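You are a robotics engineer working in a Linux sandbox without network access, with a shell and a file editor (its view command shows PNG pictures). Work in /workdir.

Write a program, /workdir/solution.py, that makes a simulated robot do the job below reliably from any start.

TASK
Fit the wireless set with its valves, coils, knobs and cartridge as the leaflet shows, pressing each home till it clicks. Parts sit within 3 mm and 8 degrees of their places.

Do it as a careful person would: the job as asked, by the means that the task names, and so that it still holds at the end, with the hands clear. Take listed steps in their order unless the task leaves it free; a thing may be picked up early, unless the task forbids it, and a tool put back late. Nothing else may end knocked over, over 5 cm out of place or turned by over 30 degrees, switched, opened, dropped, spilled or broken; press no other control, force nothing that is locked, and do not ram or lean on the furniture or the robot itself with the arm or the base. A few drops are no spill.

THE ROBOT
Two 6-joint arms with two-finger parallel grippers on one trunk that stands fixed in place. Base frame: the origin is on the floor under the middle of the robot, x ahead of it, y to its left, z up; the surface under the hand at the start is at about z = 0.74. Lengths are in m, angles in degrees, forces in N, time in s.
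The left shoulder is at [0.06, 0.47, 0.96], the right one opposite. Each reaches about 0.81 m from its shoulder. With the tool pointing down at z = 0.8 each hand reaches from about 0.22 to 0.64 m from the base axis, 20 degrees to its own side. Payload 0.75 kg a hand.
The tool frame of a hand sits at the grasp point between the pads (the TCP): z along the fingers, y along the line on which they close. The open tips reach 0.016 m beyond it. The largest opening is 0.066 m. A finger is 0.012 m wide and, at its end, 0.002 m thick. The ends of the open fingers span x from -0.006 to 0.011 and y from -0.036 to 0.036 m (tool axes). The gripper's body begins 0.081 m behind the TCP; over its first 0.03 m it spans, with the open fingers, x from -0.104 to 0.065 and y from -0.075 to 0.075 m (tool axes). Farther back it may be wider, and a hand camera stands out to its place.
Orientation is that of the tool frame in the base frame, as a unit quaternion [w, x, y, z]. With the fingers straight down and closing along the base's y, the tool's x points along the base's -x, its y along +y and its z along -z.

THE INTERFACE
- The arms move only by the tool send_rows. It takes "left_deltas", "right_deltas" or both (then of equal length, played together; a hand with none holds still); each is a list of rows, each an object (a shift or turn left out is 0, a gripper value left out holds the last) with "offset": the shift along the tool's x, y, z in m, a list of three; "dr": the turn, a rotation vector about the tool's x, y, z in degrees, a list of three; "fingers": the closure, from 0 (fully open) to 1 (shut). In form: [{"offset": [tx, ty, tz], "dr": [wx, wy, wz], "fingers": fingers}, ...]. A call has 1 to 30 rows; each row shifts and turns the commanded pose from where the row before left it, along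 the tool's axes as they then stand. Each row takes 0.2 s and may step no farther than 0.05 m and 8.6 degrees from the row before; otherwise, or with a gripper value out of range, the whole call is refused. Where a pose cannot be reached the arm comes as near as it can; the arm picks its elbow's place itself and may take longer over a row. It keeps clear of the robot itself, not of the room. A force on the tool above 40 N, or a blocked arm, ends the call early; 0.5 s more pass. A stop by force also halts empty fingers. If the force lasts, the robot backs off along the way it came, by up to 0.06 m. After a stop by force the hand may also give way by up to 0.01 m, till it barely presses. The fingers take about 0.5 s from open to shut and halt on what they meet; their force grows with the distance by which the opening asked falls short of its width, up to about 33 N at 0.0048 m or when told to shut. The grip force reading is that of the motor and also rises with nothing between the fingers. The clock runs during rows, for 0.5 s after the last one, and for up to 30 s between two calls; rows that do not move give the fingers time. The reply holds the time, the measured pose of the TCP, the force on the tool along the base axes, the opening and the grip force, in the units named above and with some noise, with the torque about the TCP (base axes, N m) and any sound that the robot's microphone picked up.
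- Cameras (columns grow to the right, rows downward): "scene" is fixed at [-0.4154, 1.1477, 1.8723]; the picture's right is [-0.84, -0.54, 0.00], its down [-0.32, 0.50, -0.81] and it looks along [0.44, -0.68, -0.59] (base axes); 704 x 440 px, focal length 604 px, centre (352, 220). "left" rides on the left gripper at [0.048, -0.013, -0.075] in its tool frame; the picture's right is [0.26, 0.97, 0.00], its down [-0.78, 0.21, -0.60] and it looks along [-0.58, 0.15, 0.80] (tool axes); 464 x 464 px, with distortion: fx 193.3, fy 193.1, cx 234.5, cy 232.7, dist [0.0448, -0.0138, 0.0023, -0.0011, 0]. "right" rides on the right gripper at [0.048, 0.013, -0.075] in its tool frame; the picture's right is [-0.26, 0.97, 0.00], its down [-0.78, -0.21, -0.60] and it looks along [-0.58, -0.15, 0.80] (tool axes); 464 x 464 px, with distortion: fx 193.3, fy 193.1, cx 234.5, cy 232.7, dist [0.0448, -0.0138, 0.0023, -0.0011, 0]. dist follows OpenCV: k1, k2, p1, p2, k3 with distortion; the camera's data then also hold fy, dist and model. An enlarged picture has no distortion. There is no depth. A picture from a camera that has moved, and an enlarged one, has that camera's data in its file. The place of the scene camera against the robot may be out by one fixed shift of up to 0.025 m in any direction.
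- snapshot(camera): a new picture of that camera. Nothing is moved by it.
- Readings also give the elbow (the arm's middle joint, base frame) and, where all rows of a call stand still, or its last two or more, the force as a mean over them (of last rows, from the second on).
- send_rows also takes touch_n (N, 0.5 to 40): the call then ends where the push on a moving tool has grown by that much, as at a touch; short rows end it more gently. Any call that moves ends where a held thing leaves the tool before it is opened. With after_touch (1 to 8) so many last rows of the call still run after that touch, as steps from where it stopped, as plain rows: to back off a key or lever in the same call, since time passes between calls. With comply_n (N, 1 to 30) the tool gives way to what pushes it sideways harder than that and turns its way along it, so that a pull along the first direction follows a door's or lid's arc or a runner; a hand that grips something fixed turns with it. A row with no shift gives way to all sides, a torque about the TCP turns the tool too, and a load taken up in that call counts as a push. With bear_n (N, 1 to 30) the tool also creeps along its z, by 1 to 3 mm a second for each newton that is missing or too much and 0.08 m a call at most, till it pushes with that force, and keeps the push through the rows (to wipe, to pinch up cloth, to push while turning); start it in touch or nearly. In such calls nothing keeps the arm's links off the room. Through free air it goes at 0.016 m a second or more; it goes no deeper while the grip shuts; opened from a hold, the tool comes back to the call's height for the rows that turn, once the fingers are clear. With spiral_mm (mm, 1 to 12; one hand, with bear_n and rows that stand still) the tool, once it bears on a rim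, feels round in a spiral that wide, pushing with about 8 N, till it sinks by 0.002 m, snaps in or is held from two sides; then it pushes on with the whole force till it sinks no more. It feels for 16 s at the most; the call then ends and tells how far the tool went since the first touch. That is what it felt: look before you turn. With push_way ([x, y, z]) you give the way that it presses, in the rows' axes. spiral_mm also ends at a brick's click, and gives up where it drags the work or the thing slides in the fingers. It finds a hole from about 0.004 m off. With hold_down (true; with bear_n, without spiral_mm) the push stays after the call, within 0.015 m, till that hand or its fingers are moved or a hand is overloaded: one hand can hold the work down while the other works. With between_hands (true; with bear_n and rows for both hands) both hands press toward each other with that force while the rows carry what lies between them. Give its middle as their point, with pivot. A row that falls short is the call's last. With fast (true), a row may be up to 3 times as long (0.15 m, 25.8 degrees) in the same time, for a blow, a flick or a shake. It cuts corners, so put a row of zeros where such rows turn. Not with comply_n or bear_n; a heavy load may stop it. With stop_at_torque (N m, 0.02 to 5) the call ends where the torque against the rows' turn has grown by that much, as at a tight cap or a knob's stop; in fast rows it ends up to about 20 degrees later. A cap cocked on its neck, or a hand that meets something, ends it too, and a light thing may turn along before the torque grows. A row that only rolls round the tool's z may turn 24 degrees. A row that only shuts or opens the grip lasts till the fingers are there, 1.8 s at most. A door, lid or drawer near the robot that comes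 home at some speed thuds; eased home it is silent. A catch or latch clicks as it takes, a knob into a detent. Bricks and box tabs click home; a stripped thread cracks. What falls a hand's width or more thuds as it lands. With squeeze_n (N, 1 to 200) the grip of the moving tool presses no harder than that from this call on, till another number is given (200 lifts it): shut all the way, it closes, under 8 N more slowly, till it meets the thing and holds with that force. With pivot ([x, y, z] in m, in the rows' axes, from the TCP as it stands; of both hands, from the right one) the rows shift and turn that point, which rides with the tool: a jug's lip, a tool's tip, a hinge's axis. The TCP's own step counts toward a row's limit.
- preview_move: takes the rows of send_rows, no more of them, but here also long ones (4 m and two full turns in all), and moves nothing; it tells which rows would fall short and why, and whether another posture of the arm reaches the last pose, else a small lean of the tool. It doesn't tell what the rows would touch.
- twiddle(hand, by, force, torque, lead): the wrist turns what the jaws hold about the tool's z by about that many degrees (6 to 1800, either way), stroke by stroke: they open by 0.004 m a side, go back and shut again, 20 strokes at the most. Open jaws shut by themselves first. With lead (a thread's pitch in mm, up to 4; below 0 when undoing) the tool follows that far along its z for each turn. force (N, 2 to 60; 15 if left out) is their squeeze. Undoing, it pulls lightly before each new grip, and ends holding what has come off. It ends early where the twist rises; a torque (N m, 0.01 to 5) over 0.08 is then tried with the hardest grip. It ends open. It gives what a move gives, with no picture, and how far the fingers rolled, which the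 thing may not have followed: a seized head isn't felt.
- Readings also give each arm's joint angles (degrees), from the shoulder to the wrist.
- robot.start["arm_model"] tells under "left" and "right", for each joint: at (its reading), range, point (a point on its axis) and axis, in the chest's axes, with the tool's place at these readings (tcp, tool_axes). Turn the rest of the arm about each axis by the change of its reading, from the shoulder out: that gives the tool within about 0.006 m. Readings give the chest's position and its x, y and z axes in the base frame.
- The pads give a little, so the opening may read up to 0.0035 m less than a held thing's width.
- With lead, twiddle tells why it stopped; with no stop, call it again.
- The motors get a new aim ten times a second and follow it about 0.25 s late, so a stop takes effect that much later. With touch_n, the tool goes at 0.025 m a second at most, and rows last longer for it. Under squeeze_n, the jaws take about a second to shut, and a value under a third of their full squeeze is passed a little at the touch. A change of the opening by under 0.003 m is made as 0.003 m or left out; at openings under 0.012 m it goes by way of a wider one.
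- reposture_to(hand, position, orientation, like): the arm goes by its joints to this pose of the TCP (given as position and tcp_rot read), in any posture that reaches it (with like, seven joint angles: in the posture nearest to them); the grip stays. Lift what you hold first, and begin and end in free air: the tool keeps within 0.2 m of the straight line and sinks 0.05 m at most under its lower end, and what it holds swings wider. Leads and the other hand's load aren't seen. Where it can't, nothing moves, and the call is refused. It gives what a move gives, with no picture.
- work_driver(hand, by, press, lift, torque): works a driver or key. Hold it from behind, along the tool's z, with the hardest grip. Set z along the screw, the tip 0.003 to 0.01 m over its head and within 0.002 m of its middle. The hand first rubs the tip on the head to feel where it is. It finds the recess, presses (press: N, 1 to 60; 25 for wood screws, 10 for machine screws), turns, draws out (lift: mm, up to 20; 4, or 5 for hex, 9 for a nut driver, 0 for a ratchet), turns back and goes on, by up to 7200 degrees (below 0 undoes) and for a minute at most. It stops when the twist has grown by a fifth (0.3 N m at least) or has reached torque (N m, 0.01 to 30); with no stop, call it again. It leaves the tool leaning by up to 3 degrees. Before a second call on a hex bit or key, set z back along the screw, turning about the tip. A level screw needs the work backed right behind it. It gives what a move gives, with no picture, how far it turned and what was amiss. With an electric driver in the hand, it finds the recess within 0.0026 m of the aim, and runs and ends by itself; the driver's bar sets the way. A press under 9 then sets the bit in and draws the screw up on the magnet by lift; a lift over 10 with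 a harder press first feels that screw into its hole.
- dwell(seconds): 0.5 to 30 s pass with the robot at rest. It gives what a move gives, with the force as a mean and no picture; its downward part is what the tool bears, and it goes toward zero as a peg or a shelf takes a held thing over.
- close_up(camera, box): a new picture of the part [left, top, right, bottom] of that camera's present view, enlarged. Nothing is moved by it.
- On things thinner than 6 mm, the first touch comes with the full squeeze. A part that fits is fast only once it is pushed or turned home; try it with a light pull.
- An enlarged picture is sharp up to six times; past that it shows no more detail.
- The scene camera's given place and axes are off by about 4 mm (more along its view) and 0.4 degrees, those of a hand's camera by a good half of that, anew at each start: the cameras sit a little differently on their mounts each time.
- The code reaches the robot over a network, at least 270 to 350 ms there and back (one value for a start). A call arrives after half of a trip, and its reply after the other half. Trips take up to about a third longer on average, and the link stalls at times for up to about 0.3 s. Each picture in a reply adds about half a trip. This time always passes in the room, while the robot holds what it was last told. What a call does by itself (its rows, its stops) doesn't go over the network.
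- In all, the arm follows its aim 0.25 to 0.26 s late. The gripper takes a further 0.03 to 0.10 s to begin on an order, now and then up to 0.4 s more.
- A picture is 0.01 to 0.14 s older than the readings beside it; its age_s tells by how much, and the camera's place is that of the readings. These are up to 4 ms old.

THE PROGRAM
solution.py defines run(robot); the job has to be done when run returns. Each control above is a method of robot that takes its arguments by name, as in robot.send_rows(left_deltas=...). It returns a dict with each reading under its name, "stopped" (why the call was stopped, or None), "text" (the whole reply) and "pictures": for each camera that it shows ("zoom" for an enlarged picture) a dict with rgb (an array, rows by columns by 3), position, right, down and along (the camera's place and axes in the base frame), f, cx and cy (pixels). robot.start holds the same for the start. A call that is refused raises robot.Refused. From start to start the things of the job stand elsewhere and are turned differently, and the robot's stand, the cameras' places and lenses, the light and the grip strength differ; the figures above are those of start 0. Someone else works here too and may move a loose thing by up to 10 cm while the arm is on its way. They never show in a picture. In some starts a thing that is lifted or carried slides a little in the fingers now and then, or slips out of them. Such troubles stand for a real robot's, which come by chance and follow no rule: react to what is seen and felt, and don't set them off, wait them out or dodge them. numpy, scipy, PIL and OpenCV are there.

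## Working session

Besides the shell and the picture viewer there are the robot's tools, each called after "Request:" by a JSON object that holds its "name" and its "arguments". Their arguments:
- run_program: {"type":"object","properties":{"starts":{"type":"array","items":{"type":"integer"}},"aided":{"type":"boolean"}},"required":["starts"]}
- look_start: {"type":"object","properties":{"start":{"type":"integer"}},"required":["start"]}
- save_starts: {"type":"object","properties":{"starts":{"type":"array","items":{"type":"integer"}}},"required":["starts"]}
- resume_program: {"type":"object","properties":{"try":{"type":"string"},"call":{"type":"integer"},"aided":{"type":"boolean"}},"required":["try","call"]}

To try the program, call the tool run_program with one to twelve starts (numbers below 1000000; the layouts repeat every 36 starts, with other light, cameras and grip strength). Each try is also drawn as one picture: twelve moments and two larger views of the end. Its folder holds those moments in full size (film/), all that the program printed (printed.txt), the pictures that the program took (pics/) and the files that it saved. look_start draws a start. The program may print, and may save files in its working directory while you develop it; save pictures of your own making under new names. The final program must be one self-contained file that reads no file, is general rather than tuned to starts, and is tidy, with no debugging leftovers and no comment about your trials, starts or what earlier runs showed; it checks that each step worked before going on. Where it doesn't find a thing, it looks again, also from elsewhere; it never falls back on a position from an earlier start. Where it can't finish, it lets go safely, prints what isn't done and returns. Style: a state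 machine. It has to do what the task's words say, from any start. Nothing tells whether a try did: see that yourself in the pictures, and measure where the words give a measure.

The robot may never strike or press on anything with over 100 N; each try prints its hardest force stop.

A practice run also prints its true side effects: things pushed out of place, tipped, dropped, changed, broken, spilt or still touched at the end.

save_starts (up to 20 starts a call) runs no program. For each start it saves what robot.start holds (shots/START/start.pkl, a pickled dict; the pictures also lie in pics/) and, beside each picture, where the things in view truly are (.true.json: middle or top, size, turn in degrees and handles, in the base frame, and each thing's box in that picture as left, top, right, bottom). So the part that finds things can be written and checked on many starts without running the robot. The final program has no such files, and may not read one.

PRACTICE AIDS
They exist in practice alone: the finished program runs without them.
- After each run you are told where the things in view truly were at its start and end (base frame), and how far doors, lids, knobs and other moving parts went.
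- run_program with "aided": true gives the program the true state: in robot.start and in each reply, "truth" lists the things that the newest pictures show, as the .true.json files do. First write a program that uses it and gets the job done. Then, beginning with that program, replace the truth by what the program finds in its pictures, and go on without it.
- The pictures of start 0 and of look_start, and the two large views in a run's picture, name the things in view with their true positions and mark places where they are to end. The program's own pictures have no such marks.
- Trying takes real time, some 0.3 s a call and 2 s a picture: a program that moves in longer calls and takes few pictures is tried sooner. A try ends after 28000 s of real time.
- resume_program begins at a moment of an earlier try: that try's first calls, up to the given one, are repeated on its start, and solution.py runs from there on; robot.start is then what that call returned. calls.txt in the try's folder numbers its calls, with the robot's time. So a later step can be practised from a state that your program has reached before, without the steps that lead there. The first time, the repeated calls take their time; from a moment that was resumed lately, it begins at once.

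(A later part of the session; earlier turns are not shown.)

```bash
cd /workdir; cat src/b_shapes.py; cat fixtest.py; cat fix2.py
```

```text
# ---------------------------------------------------------------- shapes and their outlines

def tone(rgb):
    """Colours on a log scale, where light and colour cast only add a constant."""
    return np.log(np.asarray(rgb, np.float32) + 12)


WOOD, PINE, PANEL = tone((170, 122, 72)), tone((225, 185, 115)), tone((78, 76, 70))
IVORY, HOLE, BLACK = tone((220, 214, 192)), tone((30, 27, 22)), tone((50, 48, 45))
RED, GREEN, YELLOW = tone((180, 55, 55)), tone((66, 120, 66)), tone((190, 140, 38))
BRASS, STEEL = tone((200, 158, 45)), tone((135, 130, 120))
BROWN, GLASS = tone((92, 52, 38)), tone((112, 102, 86))


def hue(tones):
    """Red against green, green against blue, and brightness."""
    return tones @ np.array([[1, -1, 0], [0, 1, -1], [1 / 3] * 3], np.float32).T


CLASSES = {"wood": (WOOD, 0.07, 0.12, 0.3), "pine": (PINE, 0.05, 0.1, 0.2), "red": (RED, 0.25, 0.15, 0.5),
           "green": (GREEN, 0.2, 0.2, 0.5), "yellow": (YELLOW, 0.12, 0.25, 0.5), "brown": (BROWN, 0.15, 0.12, 0.35),
           "grey": (PANEL, 0.09, 0.12, 0.45), "white": (IVORY, 0.09, 0.12, 0.3)}


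def box(x, y, z):
    return np.array([(a, b, c) for a in x for b in y for c in z], float)


def lathe(profile, at=(0, 0), sides=24, axis=2):
    """Points of a turned solid; the profile lists (radius, height)."""
    a = (np.arange(sides) + 0.5) * 2 * np.pi / sides
    points = np.concatenate([np.stack([at[0] + r * np.cos(a), at[1] + r * np.sin(a), 0 * a + h], 1)
                             for r, h in profile])
    return np.roll(points, axis + 1, 1)


def decal(outline, z):
    return np.array([(x, y, z + dz) for x, y in outline for dz in (0.0, 0.03)])


def dot(at, radius, z):
    return lathe([(radius, z), (radius, z + 0.03)], at, 16)


class Shape:
    """A rigid thing made of convex solids, each given as (points in mm, colour, weight of its outline)."""

    def __init__(self, solids):
        planes, rows = [], []
        for index, (points, _, weight) in enumerate(solids):
            points = np.asarray(points, float) * MM
            hull = ConvexHull(points)
            planes.append(np.unique(hull.equations.round(7), axis=0))
            pitch = np.clip(norm(np.ptp(points, axis=0)) / 30, 0.6 * MM, 4 * MM)
            for face, corners in enumerate(hull.simplices if weight else []):
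                for k, other in enumerate(hull.neighbors[face]):
                    n1, n2 = hull.equations[face, :3], hull.equations[other, :3]
                    a, b = points[np.delete(corners, k)]
                    length = norm(b - a)
                    if other > face and n1 @ n2 < 0.9999 and length > 0.1 * MM:
                        count = int(np.ceil(length / pitch))
                        rows += [np.r_[a + (b - a) * (i + 0.5) / count, (b - a) / count, n1, n2, index, weight]
                                 for i in range(count)]
        self.planes = np.concatenate(planes).astype(np.float32)
        self.first_plane = np.cumsum([0] + [len(p) for p in planes[:-1]])
        self.colours = np.array([colour for _, colour, _ in solids])
        self.corners = np.concatenate([points for points, _, _ in solids]) * MM
        self.middle = (self.corners.min(0) + self.corners.max(0)) / 2
        self.radius = norm(self.corners - self.middle).max()
        rows = np.array(rows).reshape(-1, 14)
        self.points, self.spans, self.face_a, self.face_b = np.split(rows[:, :12], 4, 1)
        self.owner, self.weights = rows[:, 12].astype(int), rows[:, 13]

    def outline(self, eye):
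        """Which edge samples lie on the silhouette of their solid."""
        sight = eye - self.points
        return np.flatnonzero(np.sum(sight * self.face_a, 1) * np.sum(sight * self.face_b, 1) < 0)

    def first_hit(self, eye, targets):
        """For rays from eye: the fraction of the way to each target where they meet a solid, and its colour."""
        outside = (eye @ self.planes[:, :3].T + self.planes[:, 3]).astype(np.float32)
        slope = (targets - eye).astype(np.float32) @ self.planes[:, :3].T
        slope[np.abs(slope) < 1e-9] = 1e-9
        t = -outside / slope
        enter = np.maximum.reduceat(np.where(slope < 0, t, 0), self.first_plane, 1)
        leave = np.minimum.reduceat(np.where(slope > 0, t, np.inf), self.first_plane, 1)
        enter[enter >= leave] = np.inf
        return enter.min(1), self.colours[enter.argmin(1)]


class View:
    """A picture without distortion and the pose T of its camera (x right, y down, z ahead)."""

    def __init__(self, picture):
        self.rgb = np.asarray(picture["rgb"])
        self.f, self.centre = picture["f"], np.array([picture["cx"], picture["cy"]]) - 0.5
        axes = np.array([picture["right"], picture["down"], picture["along"]]).T
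        self.T = pose(Rotation.from_matrix(axes).as_matrix(), picture["position"])
        self.size = np.array(self.rgb.shape[1::-1])
        self.layers = {}

    def tones(self, blur):
        if blur not in self.layers:
            self.layers[blur] = tone(cv2.GaussianBlur(self.rgb.astype(np.float32), (0, 0), blur))
        return self.layers[blur]

    def likeness(self, names):
        """For each pixel, how surely it has one of these colours; the table top sets the white balance."""
        if "classes" not in self.layers:
            hues = hue(self.tones(0.7))
            cast = hues[::4, ::4].reshape(-1, 3) - hue(WOOD)
            wooden = np.all(np.abs(cast) < (0.15, 0.2, 0.6), 1)
            hues = hues - (np.median(cast[wooden], 0) if wooden.mean() > 0.05 else 0)
            odds = {name: np.exp(-0.5 * np.sum(((hues - hue(colour)) / np.float32(spread)) ** 2, -1))
                    for name, (colour, *spread) in CLASSES.items()}
            total = sum(odds.values()) + 0.003
            self.layers["classes"] = {name: layer / total for name, layer in odds.items()}
            light = np.ascontiguousarray(hues[..., 2], np.float32)
            self.layers["classes"]["marks"] = np.clip(cv2.morphologyEx(light, cv2.MORPH_TOPHAT, np.ones((5, 5))) * 2.5 - 0.3, 0, 1)
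        return sum(self.layers["classes"][name] for name in names.split())

    def render(self, shapes):
        """The colours that these shapes would have on a bare table, at every third pixel."""
        grid = np.stack(np.meshgrid(*(np.arange(1, n, 3) for n in self.size)), -1)
        eye, rays = self.T[:3, 3], unit(self.rays(grid.reshape(-1, 2)))
        depth, colours = np.full(len(rays), np.inf), np.tile(WOOD, (len(rays), 1))
        for shape, T in shapes:
            near = np.flatnonzero(norm(np.cross(apply(T, shape.middle) - eye, rays)) < shape.radius)
            if len(near):
                hit, colour = shape.first_hit(apply(inverse(T), eye), apply(inverse(T), eye + rays[near]))
                front = hit < depth[near]
                depth[near[front]], colours[near[front]] = hit[front], colour[front]
        return colours.reshape(grid.shape[:2] + (3,))

    def spread(self, coarse, by):
        """A rendered mask at the picture's size, grown by that many of its cells."""
        return cv2.resize(ndimage.binary_dilation(coarse, iterations=by).astype(np.uint8), tuple(self.size)) > 0

    def covered(self, shapes):
        """The pixels that these shapes take up."""
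        return self.spread(np.any(self.render(shapes) != WOOD, -1), 1)

    def read_off(self, layer, points):
        """The layer's values where these points are seen; NaN outside the picture."""
        seen = apply(inverse(self.T), points.reshape(-1, 3))
        pixels = np.rint(self.pixels(seen))
        inside = self.holds(pixels) & (seen[:, 2] > 0.02)
        column, row = (pixels * inside[:, None]).astype(int).T
        return np.where(inside, layer[row, column], np.nan).reshape(points.shape[:-1])

    def pixels(self, points):
        """Pixels of points in the camera's frame."""
        return self.centre + self.f * points[..., :2] / np.maximum(points[..., 2:], 1e-3)

    def project(self, points):
        return self.pixels(apply(inverse(self.T), points))

    def rays(self, pixels):
        flat = (np.asarray(pixels, float) - self.centre) / self.f
        return np.concatenate([flat, np.ones(flat.shape[:-1] + (1,))], -1) @ self.T[:3, :3].T

    def holds(self, pixels, border=0):
        return np.all((pixels >= border) & (pixels <= self.size - 1 - border), -1)

    def sample(self, pixels, blur):
        grid = pixels.reshape(len(pixels), -1, 2).astype(np.float32)
        values = cv2.remap(self.tones(blur), grid, None, cv2.INTER_LINEAR, borderMode=cv2.BORDER_REPLICATE)
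        return values.reshape(pixels.shape[:-1] + (3,))


class Edges:
    """The outline of a shape as a view should show it, with the contrast expected across each sample."""

    def __init__(self, view, shape, T, others=(), spacing=2.5, only=slice(None)):
        to_camera = inverse(view.T) @ T
        eye = inverse(to_camera)[:3, 3]
        keep = shape.outline(eye)
        keep = keep[np.isin(shape.owner[keep], np.arange(len(shape.colours))[only])]
        seen = apply(to_camera, shape.points[keep])
        keep = keep[(seen[:, 2] > 0.02) & view.holds(view.pixels(seen), 3)]
        points, spans = shape.points[keep], shape.spans[keep]
        length = norm(view.pixels(apply(to_camera, points + spans / 2))
                      - view.pixels(apply(to_camera, points - spans / 2)))
        spaced = np.diff(np.floor(np.cumsum(np.minimum(length / spacing, 1))), prepend=0) > 0
        keep, points, spans = keep[spaced], points[spaced], spans[spaced]
        out = unit(np.cross(points - eye, spans))
        out *= np.sign(np.sum(out * (shape.face_a[keep] + shape.face_b[keep]), 1))[:, None]
        beside = apply(T, points + out * (1.5 * norm(points - eye) / view.f)[:, None])
        depth, behind = np.full(len(keep), np.inf), np.tile(WOOD, (len(keep), 1))
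        for other, where in [(shape, T), *others] if len(keep) else []:
            back = inverse(where)
            hit, colour = other.first_hit(apply(back, view.T[:3, 3]), apply(back, beside))
            behind[hit < depth], depth = colour[hit < depth], np.minimum(hit, depth)
        contrast = shape.colours[shape.owner[keep]] - behind
        light = contrast.mean(1, keepdims=True)
        probe = contrast - light + 0.12 * light
        strength = np.sum(probe * contrast, 1)
        good = (depth > 1 - 8 / view.f) & (strength > 0.03)
        self.view, self.points, self.owner = view, points[good], shape.owner[keep][good]
        self.probe = (probe / np.maximum(strength, 0.03)[:, None])[good].astype(np.float32)
        self.weights = (shape.weights[keep] * np.clip(length[spaced] / spacing, 1, 3))[good]
        self.pixels_per_metre = view.f / np.median(norm(self.points - eye)) if good.any() else 0.0
        here = self.pixels(T)
        self.along = unit(view.pixels(apply(to_camera, self.points + 0.1 * spans[good])) - here)
        self.normals = self.along[:, ::-1] * (1, -1)
        outward = view.pixels(apply(to_camera, self.points + 1e-4 * out[good])) - here
        self.normals *= np.sign(np.sum(self.normals * outward, 1))[:, None]

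    def thin_out(self, count):
        every = 1 + len(self.points) // count
        for name in ("points", "owner", "probe", "weights", "along", "normals"):
            setattr(self, name, getattr(self, name)[::every])

    def pixels(self, T):
        return self.view.pixels(apply(inverse(self.view.T) @ T, self.points))

    def agreement(self, pixels, blur):
        """How much of the expected contrast is there (0 to 1), for sets of pixels of the samples."""
        reach = 1.5 * blur * self.normals
        step = self.view.sample(pixels - reach, blur) - self.view.sample(pixels + reach, blur)
        return np.clip(np.sum(step * self.probe, -1) / 0.6, -0.3, 1)

    def search(self, T, reach):
        """The best edge within reach (pixels) across each sample, and how sure it is."""
        blur = 0.7 if reach < 7 else 1.4
        offsets = blur * np.arange(-np.ceil(reach / blur) - 2, np.ceil(reach / blur) + 3)
        start = self.pixels(T)
        grid = start[:, None] + offsets[None, :, None] * self.normals[:, None]
        colours = sum(self.view.sample(grid + side * self.along[:, None], blur) for side in (-1.2, 0, 1.2)) / 3
        level = np.einsum("nkc,nc->nk", colours, self.probe)
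        fall = (level[:, :-2] - level[:, 2:]) * 1.6
        peak = (fall[:, 1:-1] >= fall[:, :-2]) & (fall[:, 1:-1] >= fall[:, 2:])
        merit = np.minimum(fall[:, 1:-1], 1) * peak * np.exp(-0.5 * (offsets[2:-2] / (0.8 * reach)) ** 2)
        best, rows = merit.argmax(1) + 1, np.arange(len(start))
        sure = np.clip((fall[rows, best] - 0.12) / 0.3, 0, 1) * peak[rows, best - 1]
        near = np.exp(colours[rows[:, None], np.clip(best[:, None] + np.arange(-2, 5), 0, len(offsets) - 1)])
        drop = np.einsum("nkc,nc->nk", near[:, :-1] - near[:, 1:], self.probe / near.mean(1))
        drop = np.clip(drop - 0.35 * drop.max(1, keepdims=True), 1e-6, None)
        offset = offsets[best + 1] + blur * drop @ np.arange(-2.5, 3) / drop.sum(1)
        return start + offset[:, None] * self.normals, sure


class Fit:
    """A shape's pose, fitted to its outline in views.

    spread is the doubt of the guess along and about the axes of frame, the shape's own by default.
    """

    def __init__(self, views, shape, guess, spread, others=(), reach=4 * MM, frame=None, start=None):
        frame = guess if frame is None else frame
        local, prior = inverse(frame) @ guess, np.diag(1 / np.asarray(spread, float) ** 2)
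        self.T = guess if start is None else start
        self.count, self.support, self.edges, self.stiffness = 0, 0.0, [], prior
        state = to_step(inverse(frame) @ self.T @ inverse(local))
        for narrowing in (1, 0.6, 0.3, 0.15, 0):
            self.edges = [e for e in (Edges(v, shape, self.T, others) for v in views) if len(e.points) > 3]
            if not self.edges:
                return
            reaches = [max(2.5, narrowing * reach * e.pixels_per_metre) for e in self.edges]
            found = [e.search(self.T, r) for e, r in zip(self.edges, reaches)]
            sure, weights = np.concatenate([s for _, s in found]), np.concatenate([e.weights for e in self.edges])
            scale = np.concatenate([np.full(len(e.points), r) for e, r in zip(self.edges, reaches)])
            for tight in (0.6, 0.35, 0.2, 0.2):
                trials = frame @ from_step(state + np.vstack([np.zeros(6), 1e-5 * np.eye(6)])) @ local
                misses = np.concatenate([np.sum((e.pixels(trials) - at) * e.normals, -1)
                                         for e, (at, _) in zip(self.edges, found)], 1)
                miss, slope = misses[0], (misses[1:] - misses[0]) / 1e-5
                width = np.maximum(0.7, tight * scale)
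                trust = sure * weights / (1 + (miss / width) ** 2) ** 2 / (3 * width) ** 2
                self.stiffness = (slope * trust) @ slope.T + prior
                state = state - np.linalg.solve(self.stiffness, (slope * trust) @ miss + prior @ state)
            self.T = frame @ from_step(state) @ local
        self.met = (sure > 0.3) & (np.abs(miss) < 1.5)
        self.owner = np.concatenate([e.owner for e in self.edges])
        self.count, self.support = int(self.met.sum()), float(np.average(self.met, weights=weights))

    def support_of(self, solids):
        """The share of these solids' outline that was found, and how many samples of it were in view."""
        chosen = (self.owner >= solids.start) & (self.owner < solids.stop) if self.edges else np.zeros(0, bool)
        return (float(self.met[chosen].mean()) if chosen.any() else 0.0), int(chosen.sum())


def seek(view, shape, guess, spread, others, frame):
    """The pose near the guess at which the outline agrees best, by a random search that narrows step by step."""
    random, local, best = np.random.default_rng(0), inverse(frame) @ guess, np.zeros((1, 6))
    edges, score = Edges(view, shape, guess, others, spacing=3), np.zeros(1)
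    edges.thin_out(160)
    if len(edges.points) < 8:
        return guess, 0.0
    for scale, count in ((1, 2000), (0.5, 1000), (0.3, 700), (0.17, 500), (0.1, 500)):
        trials = best[random.integers(len(best), size=count)] + random.normal(size=(count, 6)) * spread * scale
        pixels = edges.pixels(frame @ from_step(trials) @ local)
        blur = float(np.clip(np.round(0.25 * scale * max(spread[:3]) * edges.pixels_per_metre), 1, 8))
        score = np.average(edges.agreement(pixels, blur), 1, edges.weights) - 0.004 * norm(trials / spread) ** 2
        best = trials[np.argsort(-score)[:int(25 * scale) + 2]]
    return frame @ from_step(best[0]) @ local, float(score.max())
# offline replay of observe() for leaflet/blocks on the saved wide views (zooms emulated by cropping)
import devlib
from devlib import *
import sys,os
def say(*a): pass
devlib.say=say;devlib.overlay=say
def emulate(run,most=9,show=None):
    n=int(run.split('start')[1]);arms,V=views(run);D=pickle.load(open(f'runs/{run}/plans.pkl','rb'))[0]
    for a,(e,r,m) in zip(arms,D['arms']): a.errors=e
    sc=Scene(arms);sc.bounds=D['bounds'];sc.calibration.places=[D['place']];sc.sight_set=lambda v:True;sc.calibration.count=lambda a:1;sc.sight_edges=lambda v:0
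    W=[];
    for v in V:
        if v.f<200 and (not W or norm(W[-1].read-v.read)>.02 or W[-1].arm is not v.arm) and len(W)<most: W.append(v)
    for v in W:
        def look(at=None,size=0,v=v):
            a=v.arm;camera=a.camera(v.read,a.errors);half,mid=232,np.array([232,232.])
            if at is not None:
                spot=apply(inverse(camera),at);half=np.clip(193*size/2/max(spot[2],.03),39,232);mid=np.clip(232+193*spot[:2]/max(spot[2],.03),half,464-half)
            s=232/half;M=np.array([[s,0,231.5-s*(mid[0]-.5)],[0,s,231.5-s*(mid[1]-.5)]]);c=M@np.r_[v.centre,1]
            z=View(dict(rgb=cv2.warpAffine(v.rgb,M,(464,464),flags=cv2.INTER_CUBIC),f=v.f*s,cx=c[0]+.5,cy=c[1]+.5,right=[1,0,0],down=[0,1,0],along=[0,0,1],position=[0,0,0]))
            z.T,z.arm,z.read,z.width,z.n=camera,a,v.read,v.width,v.n;return z
        v.arm.look=look;sc.observe(v.arm)
    return sc,W
if __name__=='__main__':
  devlib.KINDS[:]=KINDS[:5];_m=Scene.measure;C=[0]
  def m(self,*a):
    C[0]+=1;v,f=_m(self,*a)
    if os.environ.get("V"): print("   ",v.n,a[1].name,(apply(f.T,a[1].middle)/MM).round(),"%.2f %d"%(f.support,f.count))
    return v,f
  Scene.measure=m
  for d in sorted(sum([glob.glob('runs/%s*'%a) for a in sys.argv[1:]],[]),key=lambda s:(s[5:8],int(s.split('start')[1]))):
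    if not glob.glob(d+'/views.pkl'): continue
    C[0]=0;sc,W=emulate(d[5:]);tr=truth(int(d.split('start')[1]));s=''
    for K in KINDS[1:5]:
        t=[np.array(t['centre']) for t in tr if t['name']==K.name]
        s+=' %s:%-22s'%(K.name[:3],','.join(('%.0f'%(norm((x.middle-t[0])[:2])/MM) if t else '(%.0f %.0f)'%tuple(x.middle[:2]*100))+'/%.2f'%x.merit for x in sc.loose(K)) or '--')
    print(d[5:].ljust(12),s,C[0],flush=True)
from fixtest import *
devlib.KINDS[:]=KINDS[:5];ims=[];L=[]
KN={k.name:k for k in KINDS}
for a in sys.argv[1:]:
    run,name=a.split(':');K=KN[{'r':'cartridge rest','c':'coil block','v':'valve block'}[name]];sc,W=emulate(run);t=[t for t in truth(int(run.split('start')[1])) if t['name']==K.name]
    p=np.array(t[0]['centre']) if t else np.array([.55,-.48,.75]);print(a,p,t and t[0].get('turn',t[0].keys()))
    for v in W:
        v.arm.look=None
        v.T=v.arm.camera(v.read,v.arm.errors);px=v.project(p[None])[0]
        if not v.holds(px,5): continue
        hid=sc.hidden(v,[RADIO,LEAFLET]+BLOCKS[:2]*(name=='r'))
        P=moved(K.resting(K.headings),box(*[np.arange(-16,17,4)*MM]*2,(0,))[:,None]+p*(1,1,0)).reshape(-1,4,4);s,si=colour_score(v,K,P,hid);b=s.argmax()
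        print('  view',v.n,'d %.2f'%norm(p-v.T[:3,3]),'best %.2f'%s[b],si[:,b],[round(float(np.nanmean(v.read_off(v.likeness(n),apply(P[b],q)))),2) for n,q in K.probes],'cands',[int(norm((apply(c,K.middle)-p)[:2])/MM) for c in candidates(v,K,hid,sc.bounds)])
        if si[:,b].min()>.3:
            h=int(v.f*K.size/norm(p-v.T[:3,3]));c=np.dstack([v.likeness('pine'),v.likeness('wood')*.5,hid*.5]);ims+=[cv2.resize(cv2.getRectSubPix(i,(2*h,2*h),tuple(px)),(200,200)) for i in(v.rgb,(c*255).astype('u1'))];L+=[run[9:]+':%d'%v.n,'']
tile(ims,8,labels=L)
```

```bash
cd /workdir; cat src/g_job.py
```

```text
# ---------------------------------------------------------------- the job

PARKED = np.array([0, -20, 95, 0, 100, 0]) * DEG
LOOKOUTS = [(0.32, 0.08, 1.04, 0, 0), (0.47, 0.12, 1.06, 20, -25), (0.48, 0.33, 1.04, 8, 0), (0.33, 0.33, 1.03, 0, 0)]
SEARCH_POINTS = box((0.3, 0.48, 0.66), (0, -0.2, 0.2, -0.4, 0.4, -0.58), (TABLE_Z,))
SET_SIGHTINGS, SEARCH_ROUNDS, MOST_SETBACKS, ENTRY_TRIES = 4, 3, 40, 12


class Job:
    """The state machine: each state is a method that returns the next one."""

    def __init__(self, robot):
        self.arms = [Arm(robot, "left"), Arm(robot, "right")]
        self.scene = Scene(self.arms)
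        self.move = self.held = None
        self.unseen, self.postponed = list(self.lookouts(self.arms)), []
        self.angles = [(arm, variant) for arm in self.arms[::-1] for variant in (1, 2, 3, 0, 1.5, 2.5)]
        self.leads, self.inspected, self.searches, self.setbacks = [], set(), 0, 0

    def run(self):
        state = self.plan
        while state:
            try:
                say('STATE', state.__name__, 't=%.0f' % self.arm.time)
                state = state()
            except Trouble as trouble:
                say('TROUBLE', trouble)
                self.arm.mishaps.append(self.arm.tool)
                self.setbacks += 1
                if self.setbacks < MOST_SETBACKS:
                    state = self.recover
                else:
                    print(f"Giving up: {trouble}.")
                    state = self.finish if self.setbacks < MOST_SETBACKS + 3 else None
        for seat in self.scene.seats:
            if not seat.home:
                print(f"Not done: a {seat.kind.name} is not pressed home.")

    # ---- states

    def survey(self):
        """Look over the table from the next lookout; one whose arm has not seen the set yet is kept for later."""
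        arm, goal = self.unseen.pop(0)
        self.travel(arm, goal)
        self.scene.observe(arm)
        if not self.scene.calibration.count(arm):
            self.postponed.append((arm, goal))
        say('bounds', self.scene.bounds / MM, *['\n   %s %s %.2f' % (t.kind.name, t.middle / MM, t.merit) for t in self.scene.things if not self.unseen])
        return self.plan

    def calibrate(self):
        """Let a camera see the set from one more side, if it has not seen it often enough."""
        (arm, variant), calibration = self.angles.pop(0), self.scene.calibration
        if not self.angles:
            self.unseen = self.postponed.copy()
        if calibration.count(arm) < SET_SIGHTINGS and self.face(apply(calibration.T, PANEL_Z * MM * UP), variant, [arm]):
            self.scene.sight_set(arm.look())
        return self.plan

    def plan(self):
        """Choose the next move of the leaflet's first unfinished step."""
        scene = self.scene
        for point in self.arms[0].pops + self.arms[1].pops:
            min(scene.seats, key=lambda seat: norm(scene.place_of(seat)[:2, 3] - point[:2])).home = False
        self.arms[0].pops, self.arms[1].pops = [], []
        if self.unseen:
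            return self.survey
        if not scene.calibration.places:
            return self.search
        if self.angles:
            return self.calibrate
        self.leads = [(kind, point) for kind, point in self.leads if scene.lacks(kind)]
        seats = scene.next_seats()
        if not seats:
            return self.inspect
        if any(seat.thing for seat in seats):
            return self.push_home
        things = [thing for kind in {seat.kind for seat in seats} for thing in scene.loose(kind)]
        if self.leads or not things:
            return self.search
        self.move = Planner(scene, self.arms, things, seats).next_move()
        say('MOVE', self.move.thing.kind.name, self.move.arm.side, '%.1f' % self.move.cost, self.move.thing.middle / MM, 'drag %s' % (self.move.way / MM) if isinstance(self.move, Drag) else 'transfer' if self.move.spot is not None else '')
        return self.drag if isinstance(self.move, Drag) else self.approach

    def search(self):
        """Look for what is missing: first where it was last, then all over the table, each round from another side."""
        lap, index = divmod(self.searches, len(SEARCH_POINTS))
        if lap >= SEARCH_ROUNDS:
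            print("Giving up: a part cannot be found.")
            return self.finish
        self.searches += not self.leads
        point = self.leads.pop()[1] if self.leads else SEARCH_POINTS[index]
        if self.face(point, lap + len(self.leads)):
            self.scene.observe(self.arm, [kind for kind in PARTS if self.scene.lacks(kind)])
        return self.plan

    def approach(self):
        """Hover over the part, make sure that it is still there, and settle on the grip."""
        move, scene = self.move, self.scene
        grip = move.thing.T @ move.grip
        self.travel(move.arm, moved(grip, HOVER * way_up(grip)))
        self.arm.grip(move.opening)
        scene.observe(self.arm)
        if not (move.thing in scene.things and scene.confirm(self.arm, move.thing)):
            self.lose(move.thing)
            return self.plan
        self.move = Planner(scene, self.arms, [move.thing], [move.seat]).next_move(move)
        step = to_step(inverse(grip) @ move.thing.T @ self.move.grip)
        near = self.move.arm is move.arm and norm(step[:3]) < 25 * MM and norm(step[3:]) < 25 * DEG
        say('   grip', self.move.arm.side, '%.1f' % self.move.cost, 'opening %.0f' % (self.move.opening / MM), 'tilt %.0f' % (np.arccos(-(move.thing.T @ self.move.grip)[2, 2]) / DEG), near)
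        self.setbacks += 0 if near else 0.5
        return self.grasp if near or self.setbacks > MOST_SETBACKS else self.approach

    def drag(self):
        """Draw a part out of a tight or far place with the fingertips."""
        arm, move, thing, scene = self.move.arm, self.move, self.move.thing, self.scene
        self.travel(arm, moved(move.touch, thing.middle + HOVER * UP))
        self.setbacks += 0.5
        arm.grip(OPEN / 2)
        before = thing.middle
        if not scene.confirm(arm, thing):
            self.lose(thing)
        if thing not in scene.things or norm(thing.middle - before) > 15 * MM:
            return self.plan
        arm.grip(0)
        for height in (25, 12, 5, 0):
            miss = arm.steer(FINGERTIPS, apply(move.touch, FINGERTIPS) + thing.middle + height * MM * UP, free=height > 4)
        say('   on handle', miss / MM, arm.force)
        arm.draw(FINGERTIPS, drag_path(arm, arm.tool, move.way), thing.kind.handle[2])
        say('   drawn', arm.force)
        arm.rise(HOVER)
        thing.fix(lambda: np.eye(4), moved(thing.T, 0.7 * move.way))
        self.lose(thing)
        return self.plan

    def grasp(self):
        """Take the part, lift it and see how it sits in the fingers."""
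        arm, move, thing = self.arm, self.move, self.move.thing
        arm.grip(move.opening)
        grip = thing.T @ move.grip
        arm.straight(moved(grip, 24 * MM * way_up(grip)))
        before = thing.middle
        if not self.scene.confirm(arm, thing) or norm(thing.middle - before) > 12 * MM:
            raise Trouble(f"the {thing.kind.name} has moved")
        grip = thing.T @ move.grip
        for height in (15 * MM, 8 * MM, 3 * MM, 0):
            miss = arm.steer(np.zeros(3), grip[:3, 3] + height * way_up(grip), free=height > 5 * MM)
        say('at grip', mm(inverse(grip) @ arm.tool), arm.force)
        arm.grip(0)
        say('width %.1f %.1f' % (arm.width / MM, move.width / MM))
        if abs(arm.width + 1 * MM - move.width) > 4.5 * MM:
            arm.grip(move.opening)
            raise Trouble(f"the fingers missed the {thing.kind.name}")
        thing.fix(lambda: arm.tool, thing.T)
        self.held, self.searches, arm.clicked = thing, 0, False
        arm.straight(moved(arm.tool, HOVER * way_up(grip)))
        self.check_hold()
        return self.carry if move.spot is None else self.lay_down

    def carry(self):
        """Bring the part over its seat, turned in the way that suits the arm best."""
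        thing, scene = self.held, self.scene
        self.move.radio = None
        place = scene.place_of(self.move.seat)
        goals = place @ thing.kind.symmetry @ inverse(thing.local)
        costs = seat_costs(scene.room(without=thing), self.arm, goals, self.move.width, place)
        say('   seat cost %.1f' % costs.min())
        slant = np.arccos(inverse(thing.local)[thing.kind.axis, 2])
        if not np.isfinite(costs.min()) or not thing.kind.slants[0] < slant < thing.kind.slants[1]:
            return self.lay_down
        self.travel(self.arm, moved(goals[costs.argmin()], HOVER * UP))
        self.check_hold()
        return self.enter

    def enter(self):
        """Set the part onto the mouth of its seat; if it rests on the rim, lift it and aim anew."""
        arm, move, thing, kind = self.arm, self.move, self.held, self.held.kind
        move.tries += 1
        if move.tries > ENTRY_TRIES:
            arm.mishaps.append(arm.tool)
            return self.lay_down
        place = self.sight_seat()
        if move.tries == 1 or norm(to_step(inverse(place) @ thing.T)[3:]) > 2 * DEG:
            arm.straight(moved(place @ inverse(thing.local), (kind.travel + 16 * MM) * UP))
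            place = self.sight_seat()
        slant = arm.slant()
        for heights in ((12, 8), (5, 2, -1)):
            tip, mouth = apply(thing.local, kind.tip), apply(place, kind.tip) + kind.travel * UP + move.bias - move.drift
            for height in heights:
                miss = arm.steer(tip, mouth + height * MM * (UP + slant), free=height > 0)
                say('   h', height, miss / MM, arm.force)
            if height < 0:
                arm.press(tip, 4)
            place = self.sight_seat()
        off = apply(thing.T, kind.tip) - apply(place, kind.tip) - kind.travel * UP
        sight = apply(thing.T, kind.tip) - (arm.tool @ arm.mount)[:3, 3]
        on_rim, in_mouth = (sight * (off[2] + depth) / sight[2] for depth in (0, kind.mouth))
        say('   ENTRY', kind.name, move.tries, off / MM, 'aside', (off - on_rim)[:2] / MM, (off - in_mouth)[:2] / MM, 'bias', move.bias / MM)
        move.landing = (off, on_rim) if abs(off[2]) < 4 * MM else (move.bias, move.bias)
        sunk = off[2] - move.bias[2] < -1.5 * MM and norm(off[:2]) < 4 * MM
        if sunk or min(norm((off - error)[:2]) for error in (on_rim, in_mouth)) < kind.catch:
            return self.press
        return self.lift_off

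    def lift_off(self):
        """Take the part off the rim; the height at which it seemed to rest there tells how far its depth is misjudged."""
        move = self.move
        move.entered = False
        off, on_rim = move.landing
        move.drift += 0.35 * np.clip(off - move.bias, -2 * MM, 2 * MM) * (1, 1, 0)
        move.bias += 0.6 * (on_rim - move.bias)
        self.arm.ease_off(max(0, move.radio[2, 3] + move.seat.local[2, 3] + self.held.kind.travel - self.held.T[2, 3]) + 14 * MM)
        return self.enter

    def press(self):
        """Press the part on till it clicks, setting it upright whenever it has given way."""
        arm, move, thing, kind = self.arm, self.move, self.held, self.held.kind
        gripped, lowest, stalls = apply(thing.local, kind.middle), kind.travel + (move.landing[0] - move.bias)[2], 0
        aside = np.zeros(3)
        while stalls < 3:
            tip = apply(thing.local, kind.tip)
            arm.bear_down(tip, 25 + 3 * (stalls > 0 and move.entered), 2 * MM, aside)
            place = self.sight_seat()
            height, lean = thing.T[2, 3] - place[2, 3] - move.bias[2], thing.T[:3, kind.axis] - place[:3, kind.axis]
            stalls, lowest = (stalls + 1) * (height > lowest - 0.8 * MM), min(lowest, height)
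            lever = arm.tool[2, 3] - apply(arm.tool, tip)[2]
            move.entered = height < kind.travel - kind.mouth - 1.5 * MM or kind is CARTRIDGE
            say('   PRESSED height %.1f tilt %.1f slid %.1f' % (height / MM, norm(lean) / DEG, norm(apply(thing.local, kind.middle) - gripped) / MM), arm.clicked)
            if arm.clicked:
                break
            if stalls and not move.entered or lever < 0.03 and norm(lean) > 6 * DEG:
                return self.lift_off
            if norm(apply(thing.local, kind.middle) - gripped) > 4 * MM and move.entered:
                break
            aside = -lean * lever * (lever > 0.03)
            if norm(aside) > 1.2 * MM:
                aside = -arm.steer(np.zeros(3), arm.tool[:3, 3] + aside, free=False)
        arm.press(tip, 0)
        return self.let_go

    def let_go(self):
        """Leave the part standing in its seat, and see how it stands."""
        arm, move, seat, thing = self.arm, self.move, self.move.seat, self.held
        self.scene.put(thing, seat, inverse(move.radio @ seat.local) @ thing.T)
        self.held = None
        arm.grip(move.width + 12 * MM)
        arm.straight(moved(arm.tool, HOVER * UP))
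        seat.home = arm.clicked
        self.check_seat(seat, move.radio)
        return self.plan

    def push_home(self):
        """Push a part that stands in its seat home with the fingertips."""
        scene = self.scene
        seat = next(seat for seat in scene.next_seats() if seat.thing)
        arm, goal = push_pose(scene, self.arms, seat)
        self.travel(arm, moved(goal, 35 * MM * UP))
        arm.grip(seat.kind.push_width)
        arm.straight(moved(goal, 18 * MM * UP))
        seat.pushes += 1
        thing, kind, radio = seat.thing, seat.kind, self.check_seat(seat)
        top, seated_top = apply(radio @ thing.local, kind.top), apply(radio @ seat.local, kind.top)
        for height in (12, 7, 3, 0):
            arm.steer(FINGERTIPS, top + height * MM * UP, free=height > 4)
        arm.clicked = False
        arm.bear_down(FINGERTIPS, 31, top[2] - seated_top[2] + 7 * MM, np.clip(seated_top - top, -4 * MM, 4 * MM))
        seat.home, height = arm.clicked, apply(arm.tool, FINGERTIPS)[2] - seated_top[2]
        say('   PUSHED height %.1f' % (height / MM), arm.clicked)
        arm.ease_off(25 * MM)
        self.check_seat(seat, radio)
        if not seat.home and (height < -6 * MM or seat.pushes > 2):
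            scene.vacate(seat)
            self.setbacks += 1
            if height < -6 * MM:
                self.lose(thing)
        return self.plan

    def lay_down(self):
        """Put the part on the table, where it can be taken better."""
        arm, thing, scene = self.arm, self.held, self.scene
        goal = lay_pose(scene, arm, thing, self.move)
        self.travel(arm, moved(goal, HOVER * way_up(goal)))
        self.check_hold()
        arm.straight(moved(goal, 18 * MM * way_up(goal)))
        for height in range(12, -12, -2):
            miss = arm.steer(np.zeros(3), goal[:3, 3] + height * MM * UP, free=height > 7)
            say('   lay', height, miss / MM, arm.force)
            if miss[2] > (2.5 if height < 7 else 6) * MM:
                break
        arm.grip(self.move.width + 16 * MM)
        self.held = None
        thing.fix(lambda: np.eye(4), thing.T)
        arm.straight(moved(arm.tool, HOVER * way_up(goal)))
        self.setbacks += 0.5
        if not scene.confirm(arm, thing):
            self.lose(thing)
        return self.plan

    def inspect(self):
        """Look once more at every seat."""
        for seat in self.scene.seats:
            if seat not in self.inspected:
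                self.inspected.add(seat)
                if self.face(self.scene.place_of(seat)[:3, 3], 0):
                    self.check_seat(seat)
        return self.plan if self.scene.next_seats() else self.finish

    def recover(self):
        """Get clear after a setback, and go on with what the hand still holds."""
        arm, move = self.arm, self.move
        if self.held and (move.entered or arm.clicked and move.radio is not None):
            return self.let_go
        if self.held:
            arm.grip(0)
        if self.held and arm.width < move.width - 7 * MM:
            self.lose(self.held)
            self.held = None
        if not self.held:
            arm.grip(min(arm.width + 12 * MM, OPEN))
        if arm.halted:
            arm.retreat()
        if self.scene.room(without=self.held).clearance(arm, arm.q[None], arm.width)[0] < 0.04:
            arm.rise(HOVER)
        if self.scene.doubted:
            return self.relocate
        if not self.held:
            return self.plan
        move.setbacks += 1
        return self.carry if move.spot is None and move.setbacks < 3 else self.lay_down

    def relocate(self):
        """Look for the set from higher up."""
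        self.scene.doubted = False
        for arm, goal in self.lookouts([self.arm] if self.held else self.arms):
            self.travel(arm, goal)
            if self.scene.sight_set(arm.look()):
                break
        return self.recover

    def finish(self):
        """Leave nothing in the hands and take them clear of the work."""
        if self.held and self.setbacks <= MOST_SETBACKS + 1:
            self.lay_down()
        for arm in self.arms:
            self.park(arm)
        return None

    # ---- what the states share

    @staticmethod
    def lookouts(arms):
        """Tool poses from which these arms' cameras overlook their side of the table."""
        for arm in arms:
            side = np.sign(arm.shoulder[1])
            for x, y, z, tilt, yaw in LOOKOUTS:
                y = side * y - (0.06 if y > 0.2 else 0.03) * (side < 0)
                yield arm, pose(leaning(tilt, turns(2, side * yaw)), (x, y, z))

    def park(self, arm):
        if np.abs(arm.q - PARKED).max() > 10 * DEG:
            arm.glide(self.scene.room().route(arm, PARKED, arm.width))

    def travel(self, arm, goal):
        """Move one arm to a tool pose, with the other one out of the way."""
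        if arm is not self.arm or not self.scene.things:
            self.arm = self.arms[arm is self.arms[0]]
            self.park(self.arm)
        self.arm, load = arm, np.zeros((0, 4))
        if self.held:
            load = np.c_[apply(self.held.local, self.held.kind.balls[:, :3]), self.held.kind.balls[:, 3]]
        arm.glide(self.scene.room(without=self.held).route(arm, arm.joints_for(goal), arm.width, load))
        say('   arrived', (arm.tool[:3, 3] - goal[:3, 3]) / MM)

    def face(self, point, variant, arms=()):
        """Point a camera at a place, if any of these arms can."""
        arm, goal = lookout(self.scene, arms or self.arms, point, variant)
        if arm:
            self.travel(arm, goal)
            arm.grip(OPEN)
        return arm is not None

    def lose(self, thing):
        """Forget where a part is, and note where to look for it first."""
        self.leads = [(thing.kind, thing.middle * (1, 1, 0) + TABLE_Z * UP)] * 3
        self.scene.things = [other for other in self.scene.things if other is not thing]

    def check_hold(self):
        """Measure how the part sits in the fingers."""
        arm, thing, kind = self.arm, self.held, self.held.kind
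        if arm.width < self.move.width - 7 * MM:
            raise Trouble(f"the {kind.name} slipped out")
        view = arm.look(thing.middle, 1.2 * kind.size + 0.02)
        others, frame = self.scene.others(view, thing), pose(arm.tool[:3, :3], thing.middle)
        fit = match([view], kind, thing.T, (4, 2.5, 4, 3, 7, 3), others, frame, kind is KNOB)
        if merit(fit) < 0.62:
            fit = max(fit, match([view], kind, thing.T, (9, 3, 9, 8, 20, 8), others, frame, kind is not VALVE), key=merit)
        say('held', view.n, mm(inverse(frame) @ fit.T @ inverse(thing.T) @ frame), 'merit %.2f' % merit(fit))
        overlay('held', view, [(kind.shape, fit.T, others)])
        if merit(fit) > 0.3:
            thing.fix(thing.base, fit.T)

    def sight_seat(self):
        """The seat's pose as the camera shows it now, turned to suit the held part, which is measured too."""
        arm, thing, seat, scene = self.arm, self.held, self.move.seat, self.scene
        kind = thing.kind
        if arm.width < self.move.width - 7 * MM:
            raise Trouble(f"the {kind.name} slipped out")
        views, radio = scene.sight_round(arm, apply(scene.place_of(seat), kind.tip) + 0.02 * UP, 0.1, self.move.radio)
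        self.move.radio = radio
        others = scene.others(views[0], thing, radio)
        spread = np.r_[np.array([3, 2, 3]) * MM, np.array([3, 5, 3]) * DEG]
        fit = Fit(views, kind.shape, thing.T, spread, others, 2 * MM, pose(arm.tool[:3, :3], thing.middle))
        pins, in_sight = fit.support_of(kind.marks)
        if kind is VALVE and (pins < 0.3 or in_sight < 8) and thing.T[2, 3] > (radio @ seat.local)[2, 3] + kind.travel + 4 * MM:
            fit = match(views, kind, fit.T, (2, 2, 2, 2, 2, 2), others)
            say('   respun %.2f %d' % (pins, in_sight), mm(inverse(thing.T) @ fit.T), fit.support_of(kind.marks))
        if fit.support < 0.5:
            self.check_hold()
        else:
            thing.fix(thing.base, fit.T)
        for v in views:
            overlay('seat', v, [(kind.shape, thing.T, others), (RADIO.shape, radio, scene.others(v, RADIO))])
        places = radio @ seat.local @ kind.symmetry
        place = places[np.argmax(likeness_of_turns(places, thing.T))]
        say('   off', views[1].n, mm(inverse(place) @ thing.T), 'sup %.2f' % fit.support, 'force', arm.force)
        return place

    def check_seat(self, seat, radio=None):
        """Measure how the part stands in its seat, and give the set's pose; one that stands proud is not home."""
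        scene, thing, kind = self.scene, seat.thing, seat.kind
        views, radio = scene.sight_round(self.arm, thing.middle, 1.3 * kind.size + 0.02, radio)
        others, place = scene.others(views[0], thing, radio), radio @ seat.local
        fit = match_seated(views, kind, place, others)
        if merit(fit) < 0.5:
            fit = max(fit, match(views[::-1], kind, radio @ thing.local, (1.5, 1.5, 4, 4, 4, 2), others, place), key=merit)
        off = to_step(inverse(place) @ fit.T)
        say('   CHECK', kind.name, views[1].n, mm(inverse(place) @ fit.T), 'merit %.2f' % merit(fit), 'clicked', seat.home)
        overlay('check', views[1], [(kind.shape, fit.T, others), (RADIO.shape, radio, scene.others(views[1], RADIO))])
        if merit(fit) > 0.5 and norm(off[:2]) < 3 * MM:
            scene.put(thing, seat, inverse(place) @ fit.T)
            seat.home &= off[2] < 9 * MM
        return radio


def run(robot):
    Job(robot).run()
```

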